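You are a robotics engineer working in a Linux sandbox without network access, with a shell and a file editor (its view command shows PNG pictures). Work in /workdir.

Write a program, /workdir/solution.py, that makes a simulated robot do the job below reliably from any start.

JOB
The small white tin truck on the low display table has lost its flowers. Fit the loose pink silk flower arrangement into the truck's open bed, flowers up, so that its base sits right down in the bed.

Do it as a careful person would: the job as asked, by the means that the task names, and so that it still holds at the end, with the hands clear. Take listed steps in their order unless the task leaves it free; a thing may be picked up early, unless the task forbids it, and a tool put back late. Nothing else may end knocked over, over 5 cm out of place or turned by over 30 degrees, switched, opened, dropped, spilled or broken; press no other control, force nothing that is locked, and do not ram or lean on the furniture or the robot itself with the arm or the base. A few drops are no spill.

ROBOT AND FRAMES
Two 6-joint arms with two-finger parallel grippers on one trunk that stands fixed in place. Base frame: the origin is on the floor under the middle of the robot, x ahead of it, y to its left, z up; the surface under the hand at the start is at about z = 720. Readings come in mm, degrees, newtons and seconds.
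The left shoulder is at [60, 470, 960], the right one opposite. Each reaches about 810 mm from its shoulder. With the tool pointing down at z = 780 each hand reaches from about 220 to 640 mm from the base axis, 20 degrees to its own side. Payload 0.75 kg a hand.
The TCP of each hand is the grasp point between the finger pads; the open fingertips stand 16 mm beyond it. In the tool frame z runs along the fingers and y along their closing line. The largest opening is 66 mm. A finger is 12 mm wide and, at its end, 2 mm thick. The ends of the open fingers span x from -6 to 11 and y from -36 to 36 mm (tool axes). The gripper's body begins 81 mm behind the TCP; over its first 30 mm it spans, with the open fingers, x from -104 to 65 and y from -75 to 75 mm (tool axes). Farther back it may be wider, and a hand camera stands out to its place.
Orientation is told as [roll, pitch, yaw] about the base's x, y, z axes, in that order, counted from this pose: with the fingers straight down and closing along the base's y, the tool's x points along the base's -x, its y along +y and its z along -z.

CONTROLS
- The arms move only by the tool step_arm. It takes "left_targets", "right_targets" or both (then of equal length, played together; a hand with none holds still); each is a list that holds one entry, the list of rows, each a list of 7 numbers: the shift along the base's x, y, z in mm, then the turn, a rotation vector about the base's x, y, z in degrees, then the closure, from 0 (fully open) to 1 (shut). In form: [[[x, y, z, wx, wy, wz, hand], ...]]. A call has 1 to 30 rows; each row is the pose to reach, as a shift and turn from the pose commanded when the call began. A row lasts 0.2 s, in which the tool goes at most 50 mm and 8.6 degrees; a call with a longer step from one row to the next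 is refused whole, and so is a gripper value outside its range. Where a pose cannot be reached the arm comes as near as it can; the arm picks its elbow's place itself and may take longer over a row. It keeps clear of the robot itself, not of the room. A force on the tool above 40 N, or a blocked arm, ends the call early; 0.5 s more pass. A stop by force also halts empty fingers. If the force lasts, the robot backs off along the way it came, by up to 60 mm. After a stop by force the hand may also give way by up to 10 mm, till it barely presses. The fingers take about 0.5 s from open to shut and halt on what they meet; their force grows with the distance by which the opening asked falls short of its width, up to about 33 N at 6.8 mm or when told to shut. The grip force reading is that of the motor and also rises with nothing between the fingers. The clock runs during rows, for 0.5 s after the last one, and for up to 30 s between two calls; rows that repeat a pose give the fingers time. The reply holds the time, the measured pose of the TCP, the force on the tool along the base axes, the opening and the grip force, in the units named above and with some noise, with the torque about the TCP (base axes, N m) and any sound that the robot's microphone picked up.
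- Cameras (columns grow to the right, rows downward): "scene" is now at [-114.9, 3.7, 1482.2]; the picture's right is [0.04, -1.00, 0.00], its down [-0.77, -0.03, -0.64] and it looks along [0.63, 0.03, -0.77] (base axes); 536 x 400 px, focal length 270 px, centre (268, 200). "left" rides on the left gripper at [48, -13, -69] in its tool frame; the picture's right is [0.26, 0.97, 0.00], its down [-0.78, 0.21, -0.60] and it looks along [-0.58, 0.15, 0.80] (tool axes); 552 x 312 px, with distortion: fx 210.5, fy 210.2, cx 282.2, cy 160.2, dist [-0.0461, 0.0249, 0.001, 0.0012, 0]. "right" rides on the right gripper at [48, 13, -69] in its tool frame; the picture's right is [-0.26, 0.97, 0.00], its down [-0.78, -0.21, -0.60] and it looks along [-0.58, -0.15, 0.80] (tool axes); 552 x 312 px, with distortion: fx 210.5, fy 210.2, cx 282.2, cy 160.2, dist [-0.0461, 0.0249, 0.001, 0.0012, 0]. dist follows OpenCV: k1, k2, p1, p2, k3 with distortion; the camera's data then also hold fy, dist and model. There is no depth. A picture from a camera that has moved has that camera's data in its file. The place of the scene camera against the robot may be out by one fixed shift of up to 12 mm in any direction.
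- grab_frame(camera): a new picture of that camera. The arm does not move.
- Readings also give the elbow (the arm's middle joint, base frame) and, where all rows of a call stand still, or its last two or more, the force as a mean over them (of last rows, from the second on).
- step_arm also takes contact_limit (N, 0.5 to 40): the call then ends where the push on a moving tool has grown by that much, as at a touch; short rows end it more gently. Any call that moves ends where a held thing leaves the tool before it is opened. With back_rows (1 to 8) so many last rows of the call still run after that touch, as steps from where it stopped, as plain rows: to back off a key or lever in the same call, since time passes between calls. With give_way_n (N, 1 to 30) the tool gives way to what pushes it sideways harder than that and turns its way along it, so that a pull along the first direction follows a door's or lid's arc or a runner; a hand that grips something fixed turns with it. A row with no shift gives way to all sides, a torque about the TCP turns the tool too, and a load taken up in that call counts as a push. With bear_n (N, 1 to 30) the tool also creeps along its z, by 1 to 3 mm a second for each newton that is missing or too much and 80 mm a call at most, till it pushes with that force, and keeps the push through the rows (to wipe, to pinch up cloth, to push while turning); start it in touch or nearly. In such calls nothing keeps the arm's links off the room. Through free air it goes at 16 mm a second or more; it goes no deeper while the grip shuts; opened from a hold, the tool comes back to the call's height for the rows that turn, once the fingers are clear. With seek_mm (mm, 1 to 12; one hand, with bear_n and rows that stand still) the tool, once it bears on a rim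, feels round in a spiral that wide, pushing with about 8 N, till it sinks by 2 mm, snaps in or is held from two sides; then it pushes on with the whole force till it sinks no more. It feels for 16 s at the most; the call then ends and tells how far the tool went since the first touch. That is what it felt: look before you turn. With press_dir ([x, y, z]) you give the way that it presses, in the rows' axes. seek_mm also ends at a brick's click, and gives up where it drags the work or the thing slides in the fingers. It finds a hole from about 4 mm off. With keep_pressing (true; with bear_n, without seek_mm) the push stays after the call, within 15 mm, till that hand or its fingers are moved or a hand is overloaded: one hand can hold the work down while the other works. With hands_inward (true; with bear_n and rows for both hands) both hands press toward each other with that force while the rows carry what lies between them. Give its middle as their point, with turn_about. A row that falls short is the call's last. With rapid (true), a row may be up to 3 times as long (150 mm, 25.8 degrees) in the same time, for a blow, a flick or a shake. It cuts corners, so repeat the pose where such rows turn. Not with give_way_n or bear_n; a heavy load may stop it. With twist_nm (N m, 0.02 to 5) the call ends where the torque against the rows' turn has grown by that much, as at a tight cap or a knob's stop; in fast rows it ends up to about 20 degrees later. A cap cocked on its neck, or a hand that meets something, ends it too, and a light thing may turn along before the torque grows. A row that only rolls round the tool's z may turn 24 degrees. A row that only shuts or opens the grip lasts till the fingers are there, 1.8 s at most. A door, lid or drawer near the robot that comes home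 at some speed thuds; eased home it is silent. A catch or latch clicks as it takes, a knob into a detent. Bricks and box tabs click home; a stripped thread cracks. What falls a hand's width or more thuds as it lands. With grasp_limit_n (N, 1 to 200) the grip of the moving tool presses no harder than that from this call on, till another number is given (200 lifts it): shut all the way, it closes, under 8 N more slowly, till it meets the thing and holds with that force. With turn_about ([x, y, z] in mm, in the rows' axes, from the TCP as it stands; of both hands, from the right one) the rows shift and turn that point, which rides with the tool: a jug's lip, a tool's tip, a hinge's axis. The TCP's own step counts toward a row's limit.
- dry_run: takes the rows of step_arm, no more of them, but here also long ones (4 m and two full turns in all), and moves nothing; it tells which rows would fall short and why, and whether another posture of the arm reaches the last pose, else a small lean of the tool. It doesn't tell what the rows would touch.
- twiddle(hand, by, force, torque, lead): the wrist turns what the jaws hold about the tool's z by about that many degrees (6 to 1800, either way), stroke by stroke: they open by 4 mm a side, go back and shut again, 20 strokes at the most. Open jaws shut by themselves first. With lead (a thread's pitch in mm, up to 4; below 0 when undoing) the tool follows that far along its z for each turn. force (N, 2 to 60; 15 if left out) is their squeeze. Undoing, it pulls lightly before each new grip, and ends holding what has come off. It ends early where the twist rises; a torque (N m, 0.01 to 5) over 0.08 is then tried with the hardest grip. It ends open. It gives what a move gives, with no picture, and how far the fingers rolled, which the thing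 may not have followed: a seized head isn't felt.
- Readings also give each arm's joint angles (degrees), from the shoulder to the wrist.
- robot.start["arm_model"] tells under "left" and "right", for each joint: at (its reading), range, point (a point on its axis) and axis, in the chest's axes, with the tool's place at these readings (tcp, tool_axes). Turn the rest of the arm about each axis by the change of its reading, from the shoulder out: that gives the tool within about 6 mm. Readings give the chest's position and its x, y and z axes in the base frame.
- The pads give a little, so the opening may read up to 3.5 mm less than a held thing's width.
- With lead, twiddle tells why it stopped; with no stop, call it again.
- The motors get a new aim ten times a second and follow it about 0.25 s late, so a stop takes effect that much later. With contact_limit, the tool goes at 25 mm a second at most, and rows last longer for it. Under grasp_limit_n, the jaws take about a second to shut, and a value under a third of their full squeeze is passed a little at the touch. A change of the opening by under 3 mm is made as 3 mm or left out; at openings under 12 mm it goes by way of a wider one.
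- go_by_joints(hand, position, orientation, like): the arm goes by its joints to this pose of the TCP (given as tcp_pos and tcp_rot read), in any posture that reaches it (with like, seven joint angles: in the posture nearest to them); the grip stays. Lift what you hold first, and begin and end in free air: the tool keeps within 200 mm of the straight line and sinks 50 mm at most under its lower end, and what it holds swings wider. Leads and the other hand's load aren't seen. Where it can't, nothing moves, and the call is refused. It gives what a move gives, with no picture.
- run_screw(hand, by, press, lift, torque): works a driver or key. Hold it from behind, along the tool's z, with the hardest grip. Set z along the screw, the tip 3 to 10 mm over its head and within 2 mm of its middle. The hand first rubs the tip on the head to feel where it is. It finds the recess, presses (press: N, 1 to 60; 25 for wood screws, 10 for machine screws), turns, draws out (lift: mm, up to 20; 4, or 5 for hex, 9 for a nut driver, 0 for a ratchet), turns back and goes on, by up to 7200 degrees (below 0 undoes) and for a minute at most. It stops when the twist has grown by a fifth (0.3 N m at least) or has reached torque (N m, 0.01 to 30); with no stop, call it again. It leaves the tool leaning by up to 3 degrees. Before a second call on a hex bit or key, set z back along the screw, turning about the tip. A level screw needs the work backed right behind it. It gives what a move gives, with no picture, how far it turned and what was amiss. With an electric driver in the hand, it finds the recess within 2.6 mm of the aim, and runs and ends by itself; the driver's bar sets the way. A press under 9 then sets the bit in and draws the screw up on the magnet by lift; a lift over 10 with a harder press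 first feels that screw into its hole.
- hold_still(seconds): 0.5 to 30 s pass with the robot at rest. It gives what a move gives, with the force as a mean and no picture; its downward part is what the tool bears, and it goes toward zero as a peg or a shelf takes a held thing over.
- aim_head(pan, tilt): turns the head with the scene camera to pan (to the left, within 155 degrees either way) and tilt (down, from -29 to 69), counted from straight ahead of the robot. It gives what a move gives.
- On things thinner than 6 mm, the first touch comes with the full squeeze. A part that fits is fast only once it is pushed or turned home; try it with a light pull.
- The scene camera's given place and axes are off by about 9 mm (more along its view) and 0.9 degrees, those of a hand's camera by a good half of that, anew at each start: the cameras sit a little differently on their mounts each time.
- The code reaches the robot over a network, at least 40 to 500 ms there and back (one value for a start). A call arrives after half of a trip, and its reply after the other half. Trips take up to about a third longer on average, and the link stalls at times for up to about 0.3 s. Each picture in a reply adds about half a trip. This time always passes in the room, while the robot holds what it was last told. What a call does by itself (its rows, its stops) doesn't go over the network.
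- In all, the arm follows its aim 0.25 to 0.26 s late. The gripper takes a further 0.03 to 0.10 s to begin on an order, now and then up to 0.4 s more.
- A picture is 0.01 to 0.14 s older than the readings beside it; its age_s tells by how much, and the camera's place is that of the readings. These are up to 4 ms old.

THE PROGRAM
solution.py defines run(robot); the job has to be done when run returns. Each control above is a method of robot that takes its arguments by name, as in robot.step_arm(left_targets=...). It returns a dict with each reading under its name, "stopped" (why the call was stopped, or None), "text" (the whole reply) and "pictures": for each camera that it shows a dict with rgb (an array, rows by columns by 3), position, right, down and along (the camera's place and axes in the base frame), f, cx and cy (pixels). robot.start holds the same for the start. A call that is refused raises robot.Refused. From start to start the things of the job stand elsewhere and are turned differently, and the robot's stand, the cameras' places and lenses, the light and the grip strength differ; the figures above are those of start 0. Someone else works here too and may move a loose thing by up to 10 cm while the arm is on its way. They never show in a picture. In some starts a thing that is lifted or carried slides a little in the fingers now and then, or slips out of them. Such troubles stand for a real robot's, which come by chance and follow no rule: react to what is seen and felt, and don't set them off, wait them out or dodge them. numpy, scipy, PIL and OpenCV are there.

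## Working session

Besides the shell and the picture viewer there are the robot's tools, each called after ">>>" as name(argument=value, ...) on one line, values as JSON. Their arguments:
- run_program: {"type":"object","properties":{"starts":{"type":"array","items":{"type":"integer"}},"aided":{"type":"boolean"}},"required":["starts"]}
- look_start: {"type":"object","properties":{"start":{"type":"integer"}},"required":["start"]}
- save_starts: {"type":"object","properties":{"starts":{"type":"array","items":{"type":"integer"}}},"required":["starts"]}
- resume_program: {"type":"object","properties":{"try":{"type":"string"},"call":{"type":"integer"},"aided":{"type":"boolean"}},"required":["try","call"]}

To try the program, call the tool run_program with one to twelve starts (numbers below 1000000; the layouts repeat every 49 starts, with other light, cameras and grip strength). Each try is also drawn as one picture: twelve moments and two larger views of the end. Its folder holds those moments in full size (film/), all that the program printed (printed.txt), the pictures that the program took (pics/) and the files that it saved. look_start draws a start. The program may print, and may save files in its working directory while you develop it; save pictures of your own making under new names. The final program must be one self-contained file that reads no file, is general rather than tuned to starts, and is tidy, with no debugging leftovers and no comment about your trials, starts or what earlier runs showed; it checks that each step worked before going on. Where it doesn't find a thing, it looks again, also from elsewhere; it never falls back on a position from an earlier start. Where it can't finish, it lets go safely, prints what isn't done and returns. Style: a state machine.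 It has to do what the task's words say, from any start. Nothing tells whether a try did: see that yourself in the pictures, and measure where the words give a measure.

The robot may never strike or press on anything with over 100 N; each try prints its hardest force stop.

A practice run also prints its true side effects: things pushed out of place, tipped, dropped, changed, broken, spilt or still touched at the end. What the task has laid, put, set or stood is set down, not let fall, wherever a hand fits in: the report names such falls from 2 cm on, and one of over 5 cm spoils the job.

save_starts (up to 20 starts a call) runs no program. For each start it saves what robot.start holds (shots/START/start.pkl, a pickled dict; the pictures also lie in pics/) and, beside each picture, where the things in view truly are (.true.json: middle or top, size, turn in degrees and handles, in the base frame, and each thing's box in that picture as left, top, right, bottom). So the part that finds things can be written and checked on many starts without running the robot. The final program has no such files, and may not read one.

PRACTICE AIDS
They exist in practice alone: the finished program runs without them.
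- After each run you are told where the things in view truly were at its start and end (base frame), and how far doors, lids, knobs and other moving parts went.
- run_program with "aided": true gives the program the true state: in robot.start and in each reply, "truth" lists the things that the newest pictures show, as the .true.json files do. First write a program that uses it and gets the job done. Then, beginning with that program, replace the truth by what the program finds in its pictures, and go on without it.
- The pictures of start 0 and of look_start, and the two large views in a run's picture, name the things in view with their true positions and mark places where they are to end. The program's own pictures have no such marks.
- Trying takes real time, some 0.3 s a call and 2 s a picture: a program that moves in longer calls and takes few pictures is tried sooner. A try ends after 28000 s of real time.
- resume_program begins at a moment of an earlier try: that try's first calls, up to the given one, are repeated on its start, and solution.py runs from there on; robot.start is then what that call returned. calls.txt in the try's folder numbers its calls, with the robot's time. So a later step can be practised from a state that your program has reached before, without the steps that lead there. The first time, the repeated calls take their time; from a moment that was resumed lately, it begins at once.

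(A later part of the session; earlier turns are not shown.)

```bash
cd /workdir/dev; cat edge.py block.py truck.py fing.py
```

```text
# ---------------------------------------------------------------- edge models

# Kinds of edge: lighter on the left of the way it runs; a thin dark line; any change.
STEP, SEAM, CORNER = range(3)


class Edges:
    """Points on a thing's edges. One shows if its face looks at the camera and the face behind it doesn't."""

    def __init__(self, chains, spacing):
        rows = []
        for kind, face, behind, corners in chains:
            corners = np.array(corners, float)
            for a, b in zip(corners[:-1], corners[1:]):
                count = max(1, round(size(b - a) / spacing))
                rows += [[kind, *(a + (k + 0.5) / count * (b - a)), *unit(b - a), *face, *behind] for k in range(count)]
        rows = np.array(rows)
        self.kinds = rows[:, 0].astype(int)
        self.points, self.tangents, self.faces, self.behind = np.split(rows[:, 1:], 4, axis=1)

    def seen(self, view, frame):
        """The indices of the points that show, their pixels, and the step to the left of each edge."""
        sight = unit(carry(inverse(frame), view.eye) - self.points)
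        points = carry(frame, self.points)
        pixels, normals = across(view, points, self.tangents @ frame[:3, :3].T)
        shown = (((sight * self.faces).sum(1) > 0.25) & ((sight * self.behind).sum(1) <= 0)
                 & (np.abs((sight * self.tangents).sum(1)) < 0.95) & (view.depth(points) > 30) & view.shows(pixels, 4))
        return np.flatnonzero(shown), pixels[shown], normals[shown]


def across(view, points, tangents):
    """The pixels of points on lines, and the unit step to the left of each line in the picture."""
    pixels = view.project(points)
    way = unit(view.project(points + tangents) - pixels)
    return pixels, np.stack([way[..., 1], -way[..., 0]], -1)


def snap(view, kinds, pixels, normals, reach):
    """The pixel near each of these where the picture has that kind of edge, and whether it is distinct."""
    steps = np.arange(-reach - 3, reach + 3.01, 0.5)
    line = pixels[:, None] + steps[:, None] * normals[:, None]
    along = normals[:, None, ::-1] * [1, -1]
    profile = sum(sample(view.grey, line + k * along) for k in (-1.2, 0, 1.2)) / 3
    rise = gaussian_filter1d(profile, 1.2, order=1) * 6
    dip = gaussian_filter1d(profile - profile.mean(1, keepdims=True), 1.8, order=2) * 16
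    response = np.choose(kinds[:, None], [rise, dip, np.abs(rise)])[:, 5:-5]
    steps = steps[5:-5]
    before, here, after = response[:, :-2], response[:, 1:-1], response[:, 2:]
    peaks = np.where((here >= before) & (here > after), here, 0)
    best = np.arange(len(pixels)), (peaks * np.exp(-0.5 * (steps[1:-1] / reach) ** 2)).argmax(1)
    between = 0.25 * (before - after)[best] / np.minimum((before - 2 * here + after)[best], -1e-6)
    offset = steps[1:-1][best[1]] + np.clip(between, -0.25, 0.25)
    return pixels + normals * offset[:, None], peaks[best] > 4


def match_edges(view, edges, frame, reach, lowest=0):
    """A function that gives a pose's misfit to the edges found near this pose, and how many should show."""
    index, pixels, normals = edges.seen(view, frame)
    found, distinct = snap(view, edges.kinds[index], pixels, normals, reach)
    distinct &= carry(frame, edges.points[index])[:, 2] > lowest
    points, found, normals = edges.points[index[distinct]], found[distinct], normals[distinct]
    return lambda f: ((view.project(carry(f, points)) - found) * normals).sum(1), len(index)


def agreement(error):
    return np.exp(-(error / 0.7) ** 2).sum()


def slide_edges(view, edges, guesses, reach, stride):
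    """Slide each guessed pose over the picture to where its edges run the picture's way; best first."""
    spread = 0.6 * stride + 0.4
    gx, gy = slopes(view.grey, 0.7)
    field = blur(np.dstack([gx * gx - gy * gy, 2 * gx * gy]), spread) / (blur(gx * gx + gy * gy, spread) + 2)[..., None]
    field = np.pad(field, ((reach, reach), (reach, reach), (0, 0))).astype(np.float32)
    windows = sliding_window_view(field, (2 * reach + 1, 2 * reach + 1), (0, 1))[..., ::stride, ::stride]
    ranked = []
    for frame in guesses:
        index, pixels, normals = edges.seen(view, frame)
        if len(index) < 20:
            continue
        ways = np.c_[normals[:, 0] ** 2 - normals[:, 1] ** 2, 2 * normals.prod(1)]
        cols, rows = pixels.round().astype(int).T
        votes = np.tensordot(ways.astype(np.float32), windows[rows, cols], 2) / np.sqrt(len(index))
        shift = np.array(np.unravel_index(votes.argmax(), votes.shape))[::-1] * stride - reach
        ranked.append((votes.max(), frame, pixels.mean(0), shift))
    ranked.sort(key=lambda entry: -entry[0])
    for _, frame, pixel, shift in ranked:
        before, after = view.rays([pixel, pixel + shift])
        yield shifted(frame, (after - before) * view.depth(carry(frame, edges.points.mean(0))))


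# ---------------------------------------------------------------- the arrangement, seen from the side

def block_outline(half_length, half_width):
    """Each side's bottom edge, and its upright edges where the next side is turned away."""
    chains = []
    for quarter in range(4):
        side = upright(np.zeros(3), 90 * quarter)
        out, half = (half_width, half_length) if quarter % 2 else (half_length, half_width)
        face, left = side[:3, 0], side[:3, 1]
        chains += [(STEP, face, (0, 0, -1), carry(side, [(out, half - 5, 0), (out, 5 - half, 0)])),
                   (STEP, face, -left, carry(side, [(out, -half, 4), (out, -half, 40)])),
                   (STEP, face, left, carry(side, [(out, half, 40), (out, half, 4)]))]
    return Edges(chains, 3)


BLOCK_OUTLINE = block_outline(53.4, 35.6)
OUTLINE_WEIGHT = 0.3                # what an edge point counts for beside a blossom


def fit_block(view, dots, frame, rim):
    """Refine the arrangement's pose by its blossoms and by its block's outline above the rim's height."""
    for reach in (2.5, 2, 1.5, 1.2):
        outline_misfit, _ = match_edges(view, BLOCK_OUTLINE, frame, reach, lowest=rim + 4)
        places, pixels = match_blossoms(view, dots, frame, reach)
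        misfit = lambda f: np.r_[(view.project(carry(f, places)) - pixels).ravel(), OUTLINE_WEIGHT * outline_misfit(f)]
        frame = adjust(frame, FLOWER_MIDDLE, misfit, [10, 10, 10, 4, 4, 4], 0.25 * reach)
    return frame, blossom_score(view, dots, frame) + 0.03 * agreement(outline_misfit(frame))


def slide_blossoms(view, dots, guesses, reach):
    """Slide each guessed pose over the picture to where most blossoms fall on dots; best first."""
    ranked = []
    for frame in guesses:
        pixels = view.project(carry(frame, facing_blossoms(view, frame)))
        shifts = (dots - pixels[:, None]).reshape(-1, 2)
        shifts = shifts[size(shifts, axis=1) < reach]
        if len(shifts):
            kinship = np.exp(-(size(shifts - shifts[:, None], axis=2) / 1.6) ** 2)
            votes = kinship.sum(1)
            ranked.append((votes.max(), frame, pixels.mean(0), kinship[votes.argmax()] @ shifts / votes.max()))
    ranked.sort(key=lambda entry: -entry[0])
    for _, frame, pixel, shift in ranked:
        before, after = view.rays([pixel, pixel + shift])
        yield shifted(frame, (after - before) * view.depth(carry(frame, FLOWER_MIDDLE)))


def locate_hanging(view, frame, rim):
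    """Look for the arrangement near this pose; it may have swung about its fern."""
    dots = dots_near(view, carry(frame, FLOWER_MIDDLE))
    sight = carry(frame, FLOWER_MIDDLE) - view.eye
    turns = itertools.product((-3, 0, 3), (-3, 0, 3, 6, 9, 12), (-6, -3, 0, 3, 6))
    guesses = (shifted(frame @ pose(FERN, turn) @ pose(-FERN), farther * sight)
               for turn in turns for farther in (-0.03, 0, 0.03))
    slid = itertools.islice(slide_blossoms(view, dots, guesses, 25), 12)
    return max((fit_block(view, dots, guess, rim) for guess in slid), key=lambda fit: fit[1], default=(None, 0.0))


# ---------------------------------------------------------------- the truck
# Its frame: origin on the table under the middle of the bed, x toward the cab.

BED_FLOOR, ARCH_TOP, BED_RIM = 31.0, 74.5, 87.0
BED = np.array([113.0, 79.0])
TRUCK_MIDDLE = np.array([50.0, 0.0, 70.0])
UP, RIGHT, REAR, NONE = (0, 0, 1), (0, -1, 0), (-1, 0, 0), (0, 0, 0)


def wheel(x):
    angles = np.radians(np.arange(60, -241, -25))
    return np.c_[x + 18 * np.cos(angles), np.full(len(angles), -60), 27 + 18 * np.sin(angles)]


def with_left_side(chains):
    mirror = np.array([1, -1, 1])
    return [(kind, face * side, NONE, (corners * side)[::side[1]])
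            for kind, face, corners in chains for side in (np.abs(mirror), mirror)]


TRUCK_MARKS = with_left_side([
    (STEP, UP, [(42, -39.6, 86.7), (-56.7, -39.6, 86.7), (-56.7, 0, 86.7)]),           # rim
    (STEP, RIGHT, wheel(-8.7)), (STEP, RIGHT, wheel(177.6)),
    (STEP, RIGHT, [(120, -39.5, 97.8), (69, -39.5, 97.8)]),                             # window
    (STEP, RIGHT, [(67.9, -42, 100), (67.9, -42, 135.1), (112, -42, 135.1)]),
    (SEAM, RIGHT, [(57.9, -42, 34), (57.9, -42, 83)]),                                  # door
    (SEAM, RIGHT, [(134, -42, 60), (134, -42, 94)]),
    (SEAM, RIGHT, [(75, -43.4, 84.3), (88, -43.4, 84.3)]),
    (SEAM, RIGHT, [(152, -38.7, 82.4), (198, -38.7, 82.4)]),                            # hood
    (STEP, RIGHT, [(40, -61.7, 24.6), (135, -61.7, 24.6)]),                             # running board
    (SEAM, REAR, [(56.7, 0, 135.5), (56.7, -38, 135.5)]),                               # cab
    (CORNER, REAR, [(56.7, -41.8, 93), (56.7, -41.8, 130)]),
    (STEP, REAR, [(-59.3, 0, 70.1), (-59.3, -15, 70.1), (-59.3, -15, 61.5)]),           # price label
    (SEAM, REAR, [(-59.3, 0, 54.1), (-59.3, -11, 54.1)]),
    (STEP, REAR, [(-59.3, 0, 27), (-59.3, -40, 27)]),                                   # tailgate
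    (CORNER, REAR, [(-59.3, -42.3, 45), (-59.3, -42.3, 83)]),
])
TRUCK_TOP = with_left_side([
    (CORNER, UP, [(-45, -62, 53), (28, -62, 53)]), (CORNER, UP, [(148, -62, 53), (212, -62, 53)]),   # fenders
    (CORNER, UP, [(60, 0, 143), (60, -40, 143), (117, -40, 143), (117, 0, 143)]),                    # roof
])
TRUCK = Edges(TRUCK_MARKS, 4)
TRUCK_ROUGHLY = Edges(TRUCK_MARKS + TRUCK_TOP, 12)


def fit_truck(view, frame, reaches=(4, 3, 2, 1.5)):
    """Refine the truck's pose; also gives how many more of its edge points agree than would by chance."""
    for reach in reaches:
        misfit, count = match_edges(view, TRUCK, frame, reach)
        frame = adjust(frame, TRUCK_MIDDLE, misfit, [10, 10, 10, 3, 3, 3], 0.3 * reach)
    return frame, agreement(misfit(frame)) - 0.35 * count


def best_truck(view, guesses, reach, stride):
    slid = itertools.islice(slide_edges(view, TRUCK_ROUGHLY, guesses, reach, stride), 10)
    fits = [fit_truck(view, frame) for frame in slid]
    if not fits:
        return None, 0.0
    return fit_truck(view, max(fits, key=lambda fit: fit[1])[0], (2, 1.5))


def search_truck(view, table):
    """Look for the truck in the whole picture, wherever an arm could reach it."""
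    height, width = view.grey.shape
    pixels = np.mgrid[20:width:40, 20:height:40].reshape(2, -1).T
    places = view.at_height(pixels, table + TRUCK_MIDDLE[2])
    places = places[(places[:, 0] > 200) & (size(places[:, :2], axis=1) < 750)]
    guesses = (upright(place, yaw) @ pose(-TRUCK_MIDDLE) for place in places for yaw in range(-180, 180, 9))
    return best_truck(view, guesses, 22, 2)


def locate_truck(view, frame):
    """Look for the truck near this pose."""
    middle = carry(frame, TRUCK_MIDDLE)
    sight = middle - view.eye
    guesses = (pose(middle + farther * sight, roll * unit(sight)) @ upright(np.zeros(3), yaw) @ pose(-middle) @ frame
               for farther in (-0.1, -0.05, 0, 0.05, 0.1) for roll in (-5, 0, 5) for yaw in (-10, -5, 0, 5, 10))
    return best_truck(view, guesses, 48, 2)


def track_truck(view, frame):
    """Like locate_truck, but quick where the truck is nearly where it is expected."""
    fit = fit_truck(view, frame, (3, 2, 1.5))
    if fit[1] < 70:
        fit = max(fit, best_truck(view, [frame], 30, 2), key=lambda fit: fit[1])
    return fit if fit[1] >= 70 else max(fit, locate_truck(view, frame), key=lambda fit: fit[1])


# ---------------------------------------------------------------- the fingers in the hand's picture

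# Outline of an open finger's end in the tool frame; the other finger is its mirror image in y.
FINGER = np.array([[13.6, 41.4, -5.0], [10.7, 32.2, 12.2], [0.9, 31.9, 11.7], [-5.2, 33.6, -5.0]])


def outline(corners, count=10):
    """Points along a chain of corners, and the chain's direction at each."""
    along = np.linspace(0.15, 0.85, count)[:, None]
    points = [a + along * (b - a) for a, b in zip(corners[:-1], corners[1:])]
    return np.concatenate(points), np.repeat(unit(np.diff(corners, axis=0)), count, axis=0)


def snap_to_steps(image, pixels, normals, reach):
    """The strongest rise of brightness along each normal: its pixel and its height."""
    steps = np.arange(-reach - 1.5, reach + 1.51, 0.25)
    profile = sample(image, pixels[:, None] + steps[:, None] * normals[:, None])
    rise, steps = profile[:, 6:] - profile[:, :-6], steps[3:-3]
    top = rise.max(1, keepdims=True)
    weight = np.maximum(rise - 0.6 * top, 0) * (np.abs(steps - steps[rise.argmax(1), None]) < 1.6) + 1e-9
    return pixels + normals * ((weight * steps).sum(1) / weight.sum(1))[:, None], top[:, 0]


def calibrate_mount(picture, mount):
    """The camera's pose in the tool frame, from the open fingers' outline, and the share of it that is seen."""
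    view = View(picture, mount)
    sides = outline(FINGER[::-1]), outline(FINGER * [1, -1, 1])
    points, tangents = (np.concatenate(part) for part in zip(*sides))
    shifts = np.array(list(itertools.product(np.arange(-18, 18.1, 1.2), repeat=3)))
    pixels, normals = across(view, points + shifts[:, None], tangents)
    contrast = sample(view.log_grey, pixels + 2 * normals) - sample(view.log_grey, pixels - 2 * normals)
    tool = pose(shifts[np.clip(contrast, -0.3, 0.6).sum(1).argmax()])
    for reach in (3, 2):
        pixels, normals = across(view, carry(tool, points), tangents)
        found, rise = snap_to_steps(view.rgb.mean(2), pixels, normals, reach)
        clear = rise > 10
        misfit = lambda f: ((view.project(carry(f, points)) - found) * normals).sum(1)[clear]
        tool = adjust(tool, np.zeros(3), misfit, [5, 5, 5, 0.1, 0.1, 0.1], 0.5)
    return inverse(tool) @ mount, np.sum(np.abs(misfit(tool)) < 1) / len(points)
```

```bash
cd /workdir/dev; cat spy.py; echo ------; cat e17.py; echo -----; cat e18.py; echo ----; cat e19.py; echo ---; cat lib.py; cat tr.sh; cat tplan.py
```

```text
import pickle as _pickle, time as _time, functools as _ft
_run = run
_LOG = []; _STATE = ['']; _JOB = []; _OUT = []
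_TRACE = None
_MOVES = []
def _say(*a): print(*a, end=' ', file=_TRACE, flush=True)
def _f(x, n=1): return '[' + ' '.join(('%.' + str(n) + 'f') % v for v in x) + ']'
def _six(F): return step_between(np.eye(4), F)
def _tr(truth):
    out = {}
    for t in truth or []:
        if 'flower arr' in t['name']: out['F'] = t
        if t['name'].endswith('truck bed'): out['B'] = t
        if t['name'] == 'small tin truck': out['T'] = t
    return out
class _Robot:
    def __init__(s, r): s.r = r; s.start = r.start; s.Refused = r.Refused; s.last = r.start
    def __getattr__(s, name):
        def call(**kw):
            s.last = getattr(s.r, name)(**kw)
            if s.last.get('stopped'): _say('[STOP: %s]' % s.last['stopped'][:90])
            return s.last
        return call
_look = Body.look
def _spy_look(self, camera):
    v = _look(self, camera); r = self.robot.last; t = _tr(r.get('truth')); j = _JOB[-1]
    snap = dict(hand=j.hand, truck=j.truck, truck_for=dict(j.truck_for), flowers=j.flowers, grip=j.grip, spot=j.spot,
                tools={h: j.body.tool(h) for h in HANDS}, bias=dict(j.body.bias), mount=dict(j.body.mount))
    _LOG.append(dict(tag=_STATE[0], cam=camera, pic=r['pictures'][camera], frame=v.frame, truth=t, job=snap, time=self.reading.get('time_s'),
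                     read={k: x for k, x in self.reading.items() if k not in ('pictures', 'text', 'arm_model', 'truth')}))
    _say('#%d%s' % (len(_LOG) - 1, camera[0]))
    return v
Body.look = _spy_look
def _truth():
    t = _LOG[-1]['truth']
    if 'F' not in t: return ''
    f = t['F']
    if 'B' not in t: return 'true %s y%d t%d' % (_f(f['centre'], 0), f['yaw'], f['tilt'])
    B = t['B']
    return 'true %s y%d t%d B%s' % (_f(carry(inverse(upright([*B['top'][:2], 720], B['yaw'])), f['centre']) - [3, 0, 73], 0), f['yaw'] - B['yaw'], f['tilt'], _f([*B['top'], B['yaw']], 0))
_init = Job.__init__
def _spy_init(self, robot): _init(self, robot); _JOB.append(self)
Job.__init__ = _spy_init
def _wrap_state(name):
    fn = getattr(Job, name)
    @_ft.wraps(fn)
    def w(self):
        _STATE[0] = name; _say('\n%s@%.0f' % (name, self.body.reading.get('time_s', 0)))
        nxt = fn(self)
        if name == 'choose': p = self.plan; _say(p.hand, p.into_bed, round(yaw_of(p.grip @ DOWN)), round(tilt_of(p.grip @ DOWN)))
        if name in ('look', 'approach'): _say(_truth())
        if name in ('lift_over_bed',): _say('gap', self.body.gap(self.hand))
        return nxt
    setattr(Job, name, w)
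for _n in [n for n in vars(Job) if not n.startswith('_')][[n for n in vars(Job) if not n.startswith('_')].index('survey'):]: _wrap_state(_n)
def _wrap_score(name, tag):
    fn = globals()[name]
    def w(*a, **k):
        r = fn(*a, **k); _say('%s%.0f' % (tag, r[1]) if tag == 'T' else '%s%.1f' % (tag, r[1])); return r
    globals()[name] = w
for _n, _t in (('track_truck', 'T'), ('locate_hanging', 'H'), ('locate_flowers', 'F')): _wrap_score(_n, _t)
_wb = Job.watch_bed
def _spy_wb(self, expected):
    ok = _wb(self, expected)
    t = _LOG[-1]['truth']
    if ok: _say(_f(_six(self.seen)))
    if ok and 'F' in t and 'B' in t:
        B = t['B']; c = carry(inverse(upright([*B['top'][:2], 720], B['yaw'])), t['F']['centre'])
        _say('true', _f(c - self.seen[:3, :3] @ [2.9, -.2, 73], 0), 'B' + _f([*B['top'][:2], B['yaw']], 0), 'g%.1f' % self.body.gap(PLACER))
    else: _say(_truth(), 'g%.1f' % self.body.gap(PLACER))
    return ok
Job.watch_bed = _spy_wb
_sf = Body.set_fingers
def _spy_sf(self, hand, closure):
    if closure == AJAR: _say('g%.1f>' % self.gap(hand))
    _sf(self, hand, closure)
    if closure == SHUT: _say('gap %.1f' % self.gap(hand))
Body.set_fingers = _spy_sf
_mv = Body.move
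def _spy_mv(self, paths, **k):
    before = {h: (self.tool_read(h), self.lead[h].copy(), self.reading[h + '_ft_force']) for h in paths}
    ok = _mv(self, paths, **k)
    for h in paths:
        _MOVES.append(dict(state=_STATE[0], hand=h, start=before[h][0], lead0=before[h][1], goals=[turned(g, self.bias[h].T) for g in paths[h]], end=self.tool_read(h), lead1=self.lead[h].copy(), ok=ok,
                           f0=before[h][2], f1=self.reading[h + '_ft_force'], gap=self.gap(h), k=k, time=self.reading['time_s']))
        if _STATE[0] in _FINE and h == PLACER: _say('e' + _f(step_between(paths[h][-1], self.tool(h))[:3], 0))
    return ok
_FINE = ('align', 'enter', 'pass_arches', 'lower')
Body.move = _spy_mv
def run(robot):
    global _TRACE
    _TRACE = open('trace.txt', 'w')
    np.set_printoptions(suppress=True, linewidth=200)
    try: _run(_Robot(robot))
    finally: _pickle.dump(_LOG, open('log.pkl', 'wb')); _pickle.dump(_MOVES, open('moves.pkl', 'wb')); print(dict(_JOB[-1].visits) if _JOB else '')
------

HOVER = pose([1.0, -0.5, BED_RIM + 8])
def enter(self):
    b = self.body
    def go(y, z, r, yaw=0, x=0, sp=10):
        _say('\n   ', y, z, r, yaw)
        self.bring(pose([x, y, z], (r, 0, yaw)), speed=sp, touching=True)
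        if not self.holding() or not self.watch_held(): raise Stuck('lost')
        return self.seen[2, 3]
    go(-2.5, 81, -1.5)
    for k in range(4):
        z = go(-4, 75 - k, -3)
        if z < 75.2: break
    go(2, 74, -2); go(3, 71, -1)
    _say('\n    open'); b.set_fingers(PLACER, 0.8); b.set_fingers(PLACER, AJAR); self.watch_bed(self.seen)
    b.move({PLACER: [raised(b.tool(PLACER), 45)]}, speed=60); b.set_fingers(PLACER, SHUT)
    F = self.truck_for[PLACER] @ self.seen
    top = pointing(carry(F, [-2, -16, 126]), yaw_of(F) - 19, 12) @ pose([-3, 0, -16])
    b.move({PLACER: [raised(top, 25), raised(top, 5)]}, speed=60)
    for n in (12, 24, 32, 40, 48):
        _say('\n    push', n)
        ok = b.move({PLACER: [shifted(top, [-0.3 * n, 0, -n])]}, speed=15, touching=True)
        _say(_f(b.reading['left_ft_force'], 0)); self.watch_bed(self.seen)
        if not ok: break
    b.move({PLACER: [raised(b.tool(PLACER), 60)]}, speed=60); _say('\n    off'); self.watch_bed(self.seen)
Job.enter = enter
-----

HOVER = pose([1.0, -0.5, BED_RIM + 8])
def enter(self):
    b = self.body
    def go(y, z, r, yaw=0, sp=10):
        _say('\n   ', y, z, r)
        drift = (inverse(self.parked) @ self.truck_for[WATCHER])[0, 3]
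        self.bring(pose([-np.clip(drift, -3, 5), y, z], (r, 0, yaw)), speed=sp, touching=True)
        if not self.holding() or not self.watch_held(): raise Stuck('lost')
        return self.seen[2, 3]
    go(-2, 81, -1.5); res = []
    for s in (1, -1, 1, -1):
        for k in range(3):
            z = go(-4 * s, 74.5 - k, -3 * s)
            if z < 74.8: break
        go(2 * s, 73.5, -2 * s); go(3.5 * s, 70, -1 * s); z = go(1 * s, 64, -0.3 * s)
        res.append(z < 68)
        if z < 68: go(0, 52, 0)
        _say('\n  RES', s, z < 68)
        self.bring(pose([0, 0, 78]), speed=20, touching=True); go(3 * s, 80, 1.5 * s)
    print(res)
Job.enter = enter
----

import pickle
def run(robot):
    b = Body(robot); h = 'left'; rng = np.random.default_rng(1); rec = []
    cmd = [b.tool_read(h)]; send = b.send
    def note(kind, path=None):
        r = b.reading; rec.append(dict(kind=kind, t=r['time_s'], cmd=cmd[0].copy(), tool=b.tool_read(h), q=r['left_joint angles'], f=r['left_ft_force'], path=path))
    def spy(rows, **k):
        ok = send(rows, **k)
        if h in rows:
            path = [pose(cmd[0][:3, 3] + r[:3], pose(turn=r[3:])[:3, :3] @ cmd[0][:3, :3]) for r in np.array(rows[h])]
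            cmd[0] = path[-1]; note('move', path)
        return ok
    b.send = spy; note('start')
    b.move({'right': [parking('right')]})
    for G in (pointing([440, 100, 935], -19, 15), pointing([470, 50, 935], -19, 22), pointing([380, 50, 935], -19, 10)):
        G = raised(G, 15); b.move({h: [raised(G, 20), G]})
        for k in range(22):
            T = b.tool(h)
            H = pose(T[:3, 3] * .7 + G[:3, 3] * .3 + rng.normal(size=3) * [3, 4, 5], pose(turn=rng.normal(size=3) * [1.5, .5, .3])[:3, :3] @ G[:3, :3])
            b.move({h: [H]}, speed=12, turn_rate=15); rec[-1]['goal'] = H
            for dt in (0.5, 2):
                b.reading = robot.hold_still(seconds=dt); note('hold')
    pickle.dump(rec, open('rec.pkl', 'wb'))
    print(list(robot.grab_frame(camera='left').keys()))
---
from reach import *
for f in ('flow','edge','fing','truck','arms','plan','block','job'): exec(open(f'/workdir/dev/{f}.py').read())
import time
def start(s): return pickle.load(open(f'/workdir/shots/{s}/start.pkl','rb'))
def readT(r,h): return pose(r[h+'_tcp_pos'],Rot.from_euler('xyz',r[h+'_tcp_rot'],degrees=True).as_matrix())@DOWN
def draw(v,E,F,s=2,half=(130,85),mid=(70,0,65),flip=True):
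    i,px,nm=E.seen(v,F); fo,ok=snap(v,E.kinds[i],px,nm,1.5)
    c=v.project(carry(F,mid)); o=np.round(c-half).astype(int)
    im=cv2.warpAffine(v.rgb,np.array([[s,0,-o[0]*s],[0,s,-o[1]*s]],float),(2*half[0]*s,2*half[1]*s),flags=cv2.INTER_CUBIC).clip(0,255).astype(np.uint8)
    for p,f,k in zip(px,fo,ok):
        cv2.circle(im,tuple(((p-o)*s*16).astype(int).tolist()),16,(0,160,0) if k and size(f-p)<.6 else (255,0,0),-1,16,4)
    return im[::-1,::-1].copy() if flip else im
def log(d): return pickle.load(open(f'/workdir/runs/{d}/log.pkl','rb'))
def vw(l): return View(l['pic'],l['frame'])
def six(F): return step_between(np.eye(4),F)
def trel(l):
    t=l['truth']
    if 'F' not in t or 'B' not in t: return None
    return np.r_[carry(inverse(upright([*t['B']['top'][:2],720],t['B']['yaw'])),t['F']['centre'])-[2.9,-.2,73],t['F']['yaw']-t['B']['yaw'],t['F']['tilt']]
def frel(R): return np.r_[carry(R,[2.9,-.2,73])-[2.9,-.2,73],yaw_of(R),tilt_of(R)]
def overlay(v,T,F,s=2,half=(110,100),truck=True):
    c=v.project(carry(T,[15,0,105])); o=np.round(c-half).astype(int)
    im=cv2.warpAffine(v.rgb,np.array([[s,0,-o[0]*s],[0,s,-o[1]*s]],float),(2*half[0]*s,2*half[1]*s),flags=cv2.INTER_CUBIC).clip(0,255).astype(np.uint8)
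    pt=lambda p:tuple(((p-o)*s*16).astype(int).tolist())
    for E,G in ((TRUCK,T),(BLOCK_OUTLINE,F))[0 if truck else 1:]:
        if G is None: continue
        i,px,nm=E.seen(v,G); fo,ok=snap(v,E.kinds[i],px,nm,1.5)
        for p,f,k in zip(px,fo,ok): cv2.circle(im,pt(p),16,(0,200,0) if k and size(f-p)<.6 else (255,0,0),-1,16,4)
    if F is not None:
        for d in dots_near(v,carry(F,FLOWER_MIDDLE)): cv2.circle(im,pt(d),70,(0,255,255),1,16,4)
        for p in v.project(carry(F,facing_blossoms(v,F))): cv2.circle(im,pt(p),18,(0,0,255),-1,16,4)
    return im[::-1,::-1].copy()
np.set_printoptions(precision=1)
#!/bin/sh
# usage: tr.sh regex run...
re=$1; shift
for d in "$@"; do echo "== $d"; grep -E "$re" /workdir/runs/$d/trace.txt | sed -E 's/ 751 / /; s/#[0-9]+r //; s/ c\[[^]]*\]//' | cut -c1-190; done
import sys; sys.path.insert(0,'dev')
from lib import *
class R: start=start(0)
b=Body(R)
for s in range(49):
    F,T=layout(s); t0=time.time()
    p=plan_placing(b,F,T,8) or plan_staging(b,F,T,('right','left')); msg=''
    if p and not p.into_bed:
        S=inverse(T)@p.path[-1]; msg='stage %s %d,%d -> %s %d'%(p.hand,yaw_of(p.grip@DOWN),tilt_of(p.grip@DOWN),S[:2,3].round(),yaw_of(S)); p=plan_placing(b,p.path[-1],T,8)
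    w=p and plan_watch(b,p,T)
    print(s,msg,p and 'lean %d'%round(tilt_of(p.grip@DOWN)),w and (round(yaw_of(w[0]@DOWN)),round(tilt_of(w[0]@DOWN)),round(size((w[0]@b.mount['right'])[:3,3]-carry(T,BED_MIDDLE)))),'%.1fs'%(time.time()-t0))
```

```bash
cd /workdir/runs; ls; ../dev/tr.sh "." 031_start* 2>/dev/null | head -5; for d in 031_* ; do echo == $d; grep -A14 '^enter' $d/trace.txt | sed -E 's/#[0-9]+r //' | cut -c1-170; done | head -80
```

```text
002_start1
005_start4
006_start4
007_start4
008_start4
009_start4
010_start4
011_start4
012_start4
013_start4
014_start1
014_start2
014_start3
014_start4
014_start5
014_start7
015_start1
015_start2
015_start4
015_start9
016_start4
016_start9
017_start4
017_start9
018_start4
019_start4
019_start9
020_start14
020_start2
020_start4
020_start9
021_start21
021_start32
021_start36
021_start4
021_start48
021_start9
022_start2
022_start4
022_start9
023_start16
023_start2
023_start20
023_start25
023_start27
023_start35
023_start38
023_start4
024_start16
024_start27
024_start9
025_start11
025_start12
026_start16
026_start27
026_start3
026_start9
027_start16
027_start27
027_start9
028_start16
028_start27
028_start9
029_start16
029_start27
030_start16
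030_start27
030_start9
031_start16
031_start27
031_start65
032_start114
032_start16
032_start27
033_start16
033_start27
033_start9
== 031_start16
survey@0 #0s 
sight_truck@4 #1l 
look@14 F14.0 true [-155 -216 0] y20 t0 B[467 100 0] 
choose@16 right False -19 10 
== 031_start16
enter@65 
    -2.5 81 -1.5 0 e[-0.4 2.6 -5.6] fz2 T97 H11.5 [-3.4 -2.0 76.3 -1.7 0.6 0.4] c[-3 0 76] true [-2.6 -1.0 74.1] B[469 100 0] g8.3 
    -4 75 -3 0 e[-0.0 1.8 -0.9] fz-2 T98 H10.6 [-1.5 -2.6 73.3 -3.4 0.1 0.3] c[-1 2 73] true [0.0 -2.2 72.1] B[470 100 0] g8.3 
    2 74 -2 0 e[-0.8 -0.7 0.4] fz-2 T97 H11.9 [0.2 -1.2 75.3 -2.3 -0.5 -0.0] c[-0 2 75] true [0.7 0.3 74.0] B[470 101 0] g8.3 
    3 71 -1 0 e[-0.6 -0.8 2.1] fz-2 T100 H9.7 [1.0 0.0 71.9 -2.2 -0.3 -0.1] c[1 3 72] true [1.5 -0.5 72.0] B[470 102 -1] g8.3 
    open g13.1> T102 H13.0 [1.3 -2.6 68.9 -7.1 -5.7 -0.5] c[-6 6 68] true [2.2 -2.8 68.6] B[470 102 -1] g30.2 e[-1.4 -2.3 3.2] fz-7 gap 0.0 e[-0.9 4.4 -0.1] fz6 
    push 12 e[6.1 5.0 9.0] fz18 [5 -1 18] T100 H12.3 [0.6 -2.9 68.8 -7.1 -5.3 -0.1] c[-6 6 68] true [0.8 -2.9 67.6] B[478 102 -1] g0.0 
    push 24 e[10.5 5.2 20.6] fz26 [7 0 26] T96 H12.2 [1.1 -2.1 69.3 -6.6 -5.9 -0.2] c[-6 6 69] true [1.5 -2.2 67.5] B[480 102 -1] g0.0 
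    push 32 e[12.1 5.4 27.8] fz23 [-8 15 23] T97 H11.5 [-0.5 -3.4 69.5 -7.0 -5.4 0.0] c[-7 6 69] true [-2.1 -2.8 67.6] B[483 102 -1] g0.0 
    push 40 e[14.8 5.2 35.7] fz33 [2 6 33] T94 H10.5 [-1.5 -3.9 70.1 -7.0 -5.4 -0.1] c[-8 5 69] true [-3.0 -2.7 67.6] B[484 102 0] g0.0 
    push 48 e[0.6 1.4 -3.9] fz2 [-2 2 2] T-3 true [-36 9 70] y1 t28 B[539 93 753 19] g0.0 e[0.7 -0.7 -3.4] fz-9 
    off T26 true [-6 6 67] y-1 t10 B[497 69 751 7] g0.0 
== 031_start27
enter@104 
    -2.5 81 -1.5 0 e[1.0 0.7 -1.1] fz2 T113 H10.1 [-1.3 -1.6 79.1 -1.5 0.5 0.3] c[-1 0 79] true [0.4 0.3 77.0] B[467 100 0] g8.3 
    -4 75 -3 0 e[0.9 1.6 -2.6] fz-1 T96 H11.1 [-2.0 -2.6 73.5 -2.9 0.3 0.2] c[-2 1 73] true [0.7 -0.5 71.1] B[469 100 0] g8.3 
    2 74 -2 0 e[0.6 0.6 -0.0] fz-6 T106 H8.1 [-0.1 -1.6 73.7 -2.4 -0.3 1.2] c[-0 1 74] true [1.4 0.1 72.0] B[471 104 -1] g8.3 
    3 71 -1 0 e[0.4 0.4 2.0] fz-2 T105 H10.6 [1.0 0.1 71.5 -1.5 -0.3 0.7] c[1 2 71] true [1.5 -0.6 71.0] B[472 108 -2] g8.3 
    open g13.3> T102 H10.8 [1.3 -0.0 70.6 -2.0 -0.6 0.6] c[1 3 71] true [1.8 -1.2 71.0] B[472 108 -2] g29.3 e[-1.0 -0.3 1.4] fz-10 gap 0.0 e[0.3 3.3 -0.5] fz5 
    push 12 e[-2.3 1.4 -5.3] fz6 [4 -3 6] T58 H4.9 true [-1 0 32] y0 t0 B[468 108 751 -2] g0.0 
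    push 24 e[-3.5 0.9 -7.4] fz4 [8 -8 4] T55 H4.0 true [-1 0 32] y0 t0 B[468 108 751 -2] g0.0 
    push 32 e[-2.4 3.4 -7.0] fz-0 [16 -17 -0] T56 H11.6 [-1.4 -0.4 32.1 -0.3 0.3 0.3] c[-1 0 32] true [-1.3 -0.2 32.0] B[468 108 -2] g0.0 
    push 40 e[-0.9 3.3 0.6] fz5 [14 -13 5] T53 H11.4 [-1.4 -0.5 33.2 0.1 0.1 0.2] c[-1 -1 33] true [-0.1 0.4 31.0] B[467 108 -2] g0.0 
    push 48 e[3.9 3.0 8.1] fz19 [12 -7 19] T53 H12.4 [-2.9 -1.6 34.1 0.1 0.6 0.4] c[-2 -2 34] true [-0.7 0.4 31.0] B[469 108 -2] g0.0 e[-4.0 2.5 -4.6] fz-9 
    off T51 H10.8 [-0.6 0.9 33.3 0.6 -0.1 0.0] c[-1 0 33] true [-0.7 1.1 32.0] B[468 108 -2] g0.0 
== 031_start65
enter@83 
    -2.5 81 -1.5 0 e[-0.1 0.7 -1.1] fz4 T106 H8.9 [-2.6 -2.6 79.2 -1.8 0.5 0.2] c[-2 -0 79] true [-0.6 -1.1 78.1] B[469 100 0] g8.2 
    -4 75 -3 0 e[-0.1 1.3 0.0] fz-2 T101 H10.7 [-1.3 -3.2 75.8 -2.8 0.2 0.2] c[-1 0 76] true [0.8 -1.3 74.1] B[469 100 0] g8.2 
    -4 74 -3 0 e[-0.3 1.4 -0.5] fz0 T98 H10.0 [-0.3 -2.4 72.4 -3.4 0.1 0.0] c[-0 2 72] true [1.0 -1.2 71.1] B[470 100 0] g8.2 
    2 74 -2 0 e[-1.2 -1.3 1.0] fz-2 T107 H11.9 [-0.1 -1.3 76.3 -1.9 -0.3 0.5] c[-0 1 76] true [1.5 0.8 74.0] B[469 101 0] g8.2 
    3 71 -1 0 e[-1.4 0.4 0.2] fz5 T105 H10.4 [0.0 -1.0 71.1 -1.5 -0.3 0.7] c[-0 1 71] true [1.5 0.3 70.0] B[468 105 -1] g8.2 
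    open g13.1> T102 H10.0 [-0.0 -2.0 70.4 -2.9 -0.6 0.5] c[-1 2 70] true [1.8 -0.4 69.1] B[472 105 -2] g30.1 e[0.9 -1.0 5.7] fz-7 gap 0.0 e[-1.9 0.9 -2.1] fz6 
    push 12 e[-3.5 -2.2 2.5] fz11 [3 -3 11] T92 H11.6 [1.0 -0.2 61.9 -0.2 -2.0 0.1] c[-2 0 62] true [1.6 1.0 59.9] B[471 105 -2] g0.0 
    push 24 e[-1.4 -2.7 4.3] fz12 [6 -7 12] T92 H14.0 [1.8 -0.8 53.7 -0.6 -6.1 -0.1] c[-6 -0 54] true [2.8 0.4 52.1] B[478 105 -2] g0.0 
    push 32 e[-0.9 -2.5 3.8] fz13 [7 -10 13] T72 H14.5 [4.8 1.6 40.6 -1.9 -7.0 -0.3] c[-4 4 40] true [4.0 -2.3 44.2] B[476 106 -2] g0.0 
    push 40 e[-0.6 -0.9 2.0] fz12 [6 -8 12] T64 H13.2 [2.2 0.5 32.1 0.1 -0.2 -0.1] c[2 0 32] true [2.4 0.5 31.0] B[461 108 -2] g0.0 
    push 48 e[2.1 -0.9 9.7] fz16 [2 -3 16] T65 H13.1 [1.4 -0.3 32.1 -0.2 0.1 0.0] c[1 -0 32] true [2.0 0.1 31.0] B[461 108 -2] g0.0 e[-3.5 2.5 -2.2] fz-8 
    off T64 H12.4 [1.5 -0.4 33.3 0.2 -0.2 -0.0] c[1 -1 33] true [1.4 -0.4 32.0] B[459 109 -3] g0.0 
```

View /workdir/start0/pics/000_scene.png

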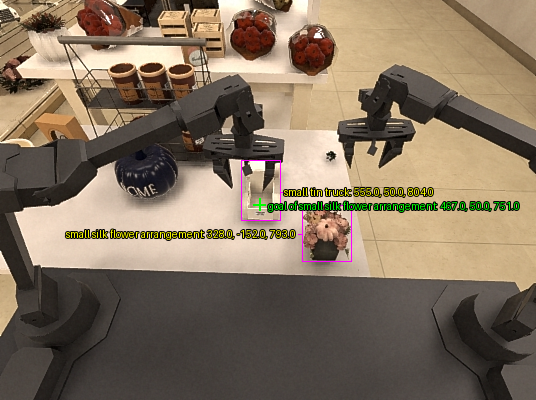

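```bash
cd /workdir/runs; for d in 032_* ; do echo == $d; grep -A45 '^enter' $d/trace.txt | sed -E 's/#[0-9]+r //; s/ c\[[^]]*\]//' | cut -c1-150; done
```

```text
== 032_start114
enter@75 
    -2 81 -1.5 e[1 1 -0] T119 H9.6 [-2.7 -1.1 78.6 -2.6 0.3 0.6] true [-2 -1 78] B[469 100 0] g8.2 
    -4 74.5 -3 e[-1 2 -1] T106 H9.1 [-1.7 -2.0 73.4 -3.1 -0.3 0.2] true [-1 -3 73] B[469 100 0] g8.2 
    2 73.5 -2 e[1 1 0] T99 H10.9 [-1.5 -1.4 75.1 -1.8 -0.3 0.8] true [-0 -0 74] B[469 102 -1] g8.2 
    3.5 70 -1 e[-1 -1 -2] T106 H9.5 [-1.5 -0.8 68.3 -2.1 -0.8 0.2] true [0 -0 67] B[469 104 -1] g8.2 
    1 64 -0.3 e[1 0 3] T112 H10.0 [-2.2 -0.6 68.0 -0.7 -0.4 0.5] true [-1 0 66] B[470 104 -1] g8.2 
  RES 1 False e[-0 1 -2] 
    3 80 1.5 e[1 0 -0] T117 H7.8 [-1.2 0.3 79.2 1.0 -0.0 0.8] true [0 2 78] B[468 107 -2] g8.2 
    4 74.5 3 e[-0 -0 1] T118 H10.7 [-0.2 2.4 76.0 3.3 -0.6 0.3] true [1 4 75] B[468 108 -2] g8.2 
    4 73.5 3 e[0 -1 -1] T108 H9.6 [-2.6 0.3 74.1 2.7 -0.2 0.4] true [-1 3 72] B[469 109 -3] g8.2 
    -2 73.5 2 e[1 2 1] T114 H8.6 [-2.1 0.7 73.3 1.5 -0.2 0.0] true [-2 1 73] B[470 109 -3] g8.2 
    -3.5 70 1 e[1 1 1] T110 H10.5 [-2.0 0.9 74.4 3.5 -2.9 0.3] true [-1 2 72] B[475 109 -3] g8.2 
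    -1 64 0.3 e[3 -0 9] T113 H11.4 [-1.6 0.9 75.5 0.2 -4.8 0.9] true [-1 2 74] B[484 108 -3] g8.5 
  RES -1 False e[-0 2 -0] 
    -3 80 -1.5 e[-1 3 -2] T114 H9.1 [-3.4 -3.3 76.4 -3.4 0.7 0.4] true [-2 -3 75] B[479 109 -3] g8.2 
    -4 74.5 -3 e[0 3 -0] T116 H10.1 [-3.3 -1.5 73.4 -3.8 0.3 0.5] true [-2 -2 73] B[478 109 -3] g8.2 
    2 73.5 -2 e[-1 1 -0] T112 H9.0 [-2.4 -0.4 73.2 -2.6 0.1 0.7] true [-2 -0 73] B[474 111 -3] g8.2 
    3.5 70 -1 e[0 -1 1] T121 H9.8 [-3.1 -1.6 71.6 -1.9 0.1 0.7] true [-2 -1 72] B[472 113 -4] g8.2 
    1 64 -0.3 e[-2 0 3] T115 H9.7 [-2.7 -0.7 68.2 -0.3 -0.6 0.4] true [-2 -0 67] B[470 115 -4] g8.2 
  RES 1 False e[-2 2 -4] 
    3 80 1.5 e[-1 2 -0] T118 H10.0 [-0.4 -0.1 80.1 1.5 0.0 1.2] true [1 1 80] B[467 120 -6] g8.2 
    4 74.5 3 e[1 -1 5] T115 H11.1 [0.3 0.6 78.7 2.1 -0.1 0.2] true [1 2 79] B[467 120 -6] g8.2 
    4 73.5 3 e[-4 2 -2] T109 H10.6 [-0.2 2.5 72.4 4.2 -0.3 0.9] true [1 3 71] B[464 126 -7] g8.2 
    -2 73.5 2 e[-1 4 0] T115 H12.5 [0.6 1.4 74.3 2.4 -0.6 0.5] true [2 3 73] B[466 126 -7] g8.2 
    -3.5 70 1 e[-0 2 1] T109 H12.7 [1.4 2.8 72.7 1.7 -4.3 0.5] true [2 2 73] B[475 125 -7] g8.5 
    -1 64 0.3 e[2 4 9] T117 H11.4 [0.5 0.7 74.4 -0.4 -2.3 0.3] true [2 2 74] B[475 125 -7] g8.5 
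  RES -1 False e[-2 3 -0] 
    -3 80 -1.5 e[-1 5 -0] T118 H10.0 [-1.3 -0.8 78.7 -2.6 0.4 0.3] true [-1 0 78] B[470 126 -8] g8.2 
== 032_start16
enter@66 
    -2 81 -1.5 e[-2 2 -2] T101 H11.0 [-2.7 -1.0 78.2 -2.1 0.4 0.3] true [-2 -1 77] B[467 100 0] g8.3 
    -4 74.5 -3 e[-1 3 -2] T96 H8.3 [-1.5 -1.4 72.3 -2.6 0.1 0.0] true [-1 -1 71] B[468 100 0] g8.3 
    2 73.5 -2 e[-2 0 -1] T100 H10.5 [-1.5 -0.1 71.9 -2.9 0.1 0.5] true [0 -0 71] B[467 101 0] g8.3 
    3.5 70 -1 e[-2 -1 1] T105 H11.6 [-1.9 -0.4 71.9 -1.3 -0.1 0.2] true [-1 1 70] B[468 102 -1] g8.3 
    1 64 -0.3 e[-2 -0 4] T100 H11.5 [-1.5 0.2 67.8 -0.7 -0.6 0.3] true [-0 0 66] B[468 102 -1] g8.3 
    0 52 0 e[2 0 0] T75 H13.5 [-3.9 -2.1 55.4 0.5 -0.4 0.4] true [-1 1 52] B[472 102 -1] g8.3 
  RES 1 True e[-2 2 -5] 
    3 80 1.5 e[-2 1 -5] T97 H12.3 [-1.7 -0.7 68.2 1.0 0.3 0.4] true [2 1 70] B[464 107 -2] g8.3 
    4 74.5 3 e[-4 0 -4] T98 H10.0 [-2.3 -1.6 70.3 2.4 1.8 0.6] true [-0 0 71] B[463 111 -3] g8.3 
    -2 73.5 2 e[-4 2 -6] T103 H12.6 [-1.4 -0.6 69.3 2.0 0.8 0.3] true [-1 -0 68] B[464 113 -4] g8.3 
    -3.5 70 1 e[-2 3 -1] T106 H12.5 [-1.6 -0.6 69.5 1.5 0.1 0.3] true [-1 1 68] B[466 113 -4] g8.3 
    -1 64 0.3 e[-3 2 1] T90 H13.3 [-1.6 -1.0 67.7 1.4 -0.5 0.3] true [-0 2 64] B[466 114 -4] g8.3 
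    0 52 0 e[-2 -1 5] T92 H13.4 [1.0 1.5 55.8 -1.0 -4.1 -0.1] true [0 -0 56] B[474 114 -4] g8.3 
  RES -1 True e[-4 4 -5] 
    -3 80 -1.5 e[-5 4 -5] T95 H13.0 [0.6 0.2 55.1 -0.9 -3.7 -0.3] true [10 -1 72] B[457 118 -5] g8.3 
    -4 74.5 -3 e[-3 5 -4] T87 H10.5 [-1.2 -0.2 56.6 0.0 -2.1 0.3] true [17 2 86] B[450 121 -5] g8.3 
    2 73.5 -2 e[-3 3 -7] T98 H10.6 [-0.6 0.3 55.1 -0.7 -0.8 -0.0] true [19 6 95] B[446 126 -7] g8.3 
    3.5 70 -1 e[-3 1 -0] T77 H7.8 [-0.4 1.3 55.5 -0.8 -1.9 -0.1] true [28 6 108] B[438 131 -8] g8.3 
    1 64 -0.3 e[-3 2 -4] T77 H8.7 [-0.9 0.7 56.7 -0.3 -2.4 0.1] true [33 6 113] B[437 133 -8] g8.3 
    0 52 0 e[-3 0 -2] T86 H8.8 [-0.6 1.6 55.2 -0.9 0.7 -0.2] true [28 5 106] B[443 133 -9] g8.3 
  RES 1 True e[-3 0 -7] 
    3 80 1.5 e[-3 0 -6] T75 H8.1 [-0.3 1.0 58.3 -0.2 -2.4 -0.6] true [41 2 124] B[429 138 -7] g8.3 
    4 74.5 3 e[-1 0 -2] T-1 true [-54 3 140] y1 t23 B[527 126 751 -6] g8.3 
== 032_start27
enter@88 
    -2 81 -1.5 e[1 -0 -0] T113 H10.1 [-1.2 -2.5 80.8 -1.3 0.1 0.7] true [1 -2 79] B[468 100 0] g8.3 
    -4 74.5 -3 e[-1 1 -1] T101 H10.1 [-2.4 -1.4 71.8 -3.3 0.4 0.3] true [-0 -1 71] B[468 100 0] g8.3 
    2 73.5 -2 e[-0 -1 4] T116 H10.4 [-0.4 -0.8 79.5 -2.0 -0.5 0.3] true [2 1 79] B[468 100 0] g8.3 
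    3.5 70 -1 e[2 -2 5] T106 H11.0 [1.2 1.8 75.5 -0.9 -1.5 0.2] true [2 2 74] B[471 101 0] g8.3 
    1 64 -0.3 e[3 -1 9] T101 H8.1 [1.1 1.3 74.0 0.4 -2.4 0.1] true [2 2 74] B[474 101 0] g8.5 
  RES 1 False e[-1 1 0] 
    3 80 1.5 e[-1 -1 -0] T111 H10.4 [-0.9 1.5 80.2 1.3 0.0 0.3] true [0 3 79] B[469 101 0] g8.3 
    4 74.5 3 e[-2 -0 1] T110 H10.6 [-2.0 1.6 75.9 3.1 -0.2 0.3] true [-1 3 74] B[468 103 -1] g8.3 
    4 73.5 3 e[1 -2 -1] T102 H9.6 [-2.4 1.7 74.5 3.3 -1.9 0.4] true [-1 3 72] B[474 103 -1] g8.5 
    -2 73.5 2 e[2 2 1] T98 H12.5 [-1.8 2.3 73.9 2.0 -1.1 0.4] true [-1 3 73] B[475 103 -1] g8.5 
    -3.5 70 1 e[3 3 4] T103 H12.6 [-2.5 -1.1 74.3 1.4 -0.8 0.0] true [-1 -0 73] B[477 103 -1] g8.5 
    -1 64 0.3 e[1 2 -2] T95 H9.8 [-3.0 -0.7 62.9 -0.1 -0.6 0.3] true [-2 0 61] B[477 104 -1] g8.5 
    0 52 0 e[1 -0 7] T91 H12.1 [-1.7 0.5 59.3 -0.3 -1.5 0.1] true [-1 -0 58] B[479 104 -1] g8.5 
  RES -1 True e[-0 3 -3] 
    -3 80 -1.5 e[-2 3 -6] T100 H9.8 [-2.6 -0.3 58.4 -0.6 -0.3 0.4] true [4 -0 69] B[465 106 -2] g8.3 
    -4 74.5 -3 e[-0 2 -4] T102 H8.9 [-2.6 -1.1 60.1 -0.3 -1.4 0.2] true [11 1 80] B[464 108 -2] g8.3 
    2 73.5 -2 e[-0 1 -2] T87 H6.9 [-2.1 -0.6 59.2 -0.5 -1.7 0.2] true [16 2 90] B[465 113 -3] g8.3 
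    3.5 70 -1 e[-2 -0 -2] T75 H8.2 [-1.7 -0.3 59.7 -0.1 -2.2 0.1] true [22 5 99] B[464 117 -4] g8.3 
    1 64 -0.3 e[-1 -1 -2] T72 H7.3 [-1.5 -0.5 59.8 -0.2 -2.0 -0.1] true [24 5 102] B[468 118 -5] g8.5 
    0 52 0 e[-1 -1 -0] T89 H6.6 [-2.7 -0.7 59.9 0.3 1.5 -0.0] true [20 4 94] B[474 120 -5] g8.5 
  RES 1 True e[-1 -2 -8] 
    3 80 1.5 e[-1 -2 -3] T75 H6.9 [-0.6 1.0 60.2 -0.4 -1.6 -0.3] true [30 2 110] B[464 122 -4] g8.5 
    4 74.5 3 e[-1 -2 -4] T67 H6.0 [0.1 1.4 60.9 0.4 -2.3 -0.1] true [37 -0 120] B[461 121 -3] g8.5 
    -2 73.5 2 e[1 -0 -5] T61 H5.9 [-0.2 1.1 61.9 1.2 -2.7 -0.0] true [43 -2 128] B[461 117 -1] g8.5 
    -3.5 70 1 e[2 0 -5] T62 H6.0 [-0.7 0.8 62.8 1.4 -1.6 -0.1] true [44 -2 131] B[464 115 -1] g8.5 
    -1 64 0.3 e[-6 3 -11] T57 H5.9 [-0.5 1.7 64.1 1.8 1.9 -0.2] true [39 0 122] B[466 117 -1] g8.5 
    0 52 0 e[-6 4 -10] T15 true [26 -1 103] y0 t16 B[485 120 792 -2] g8.5 
```

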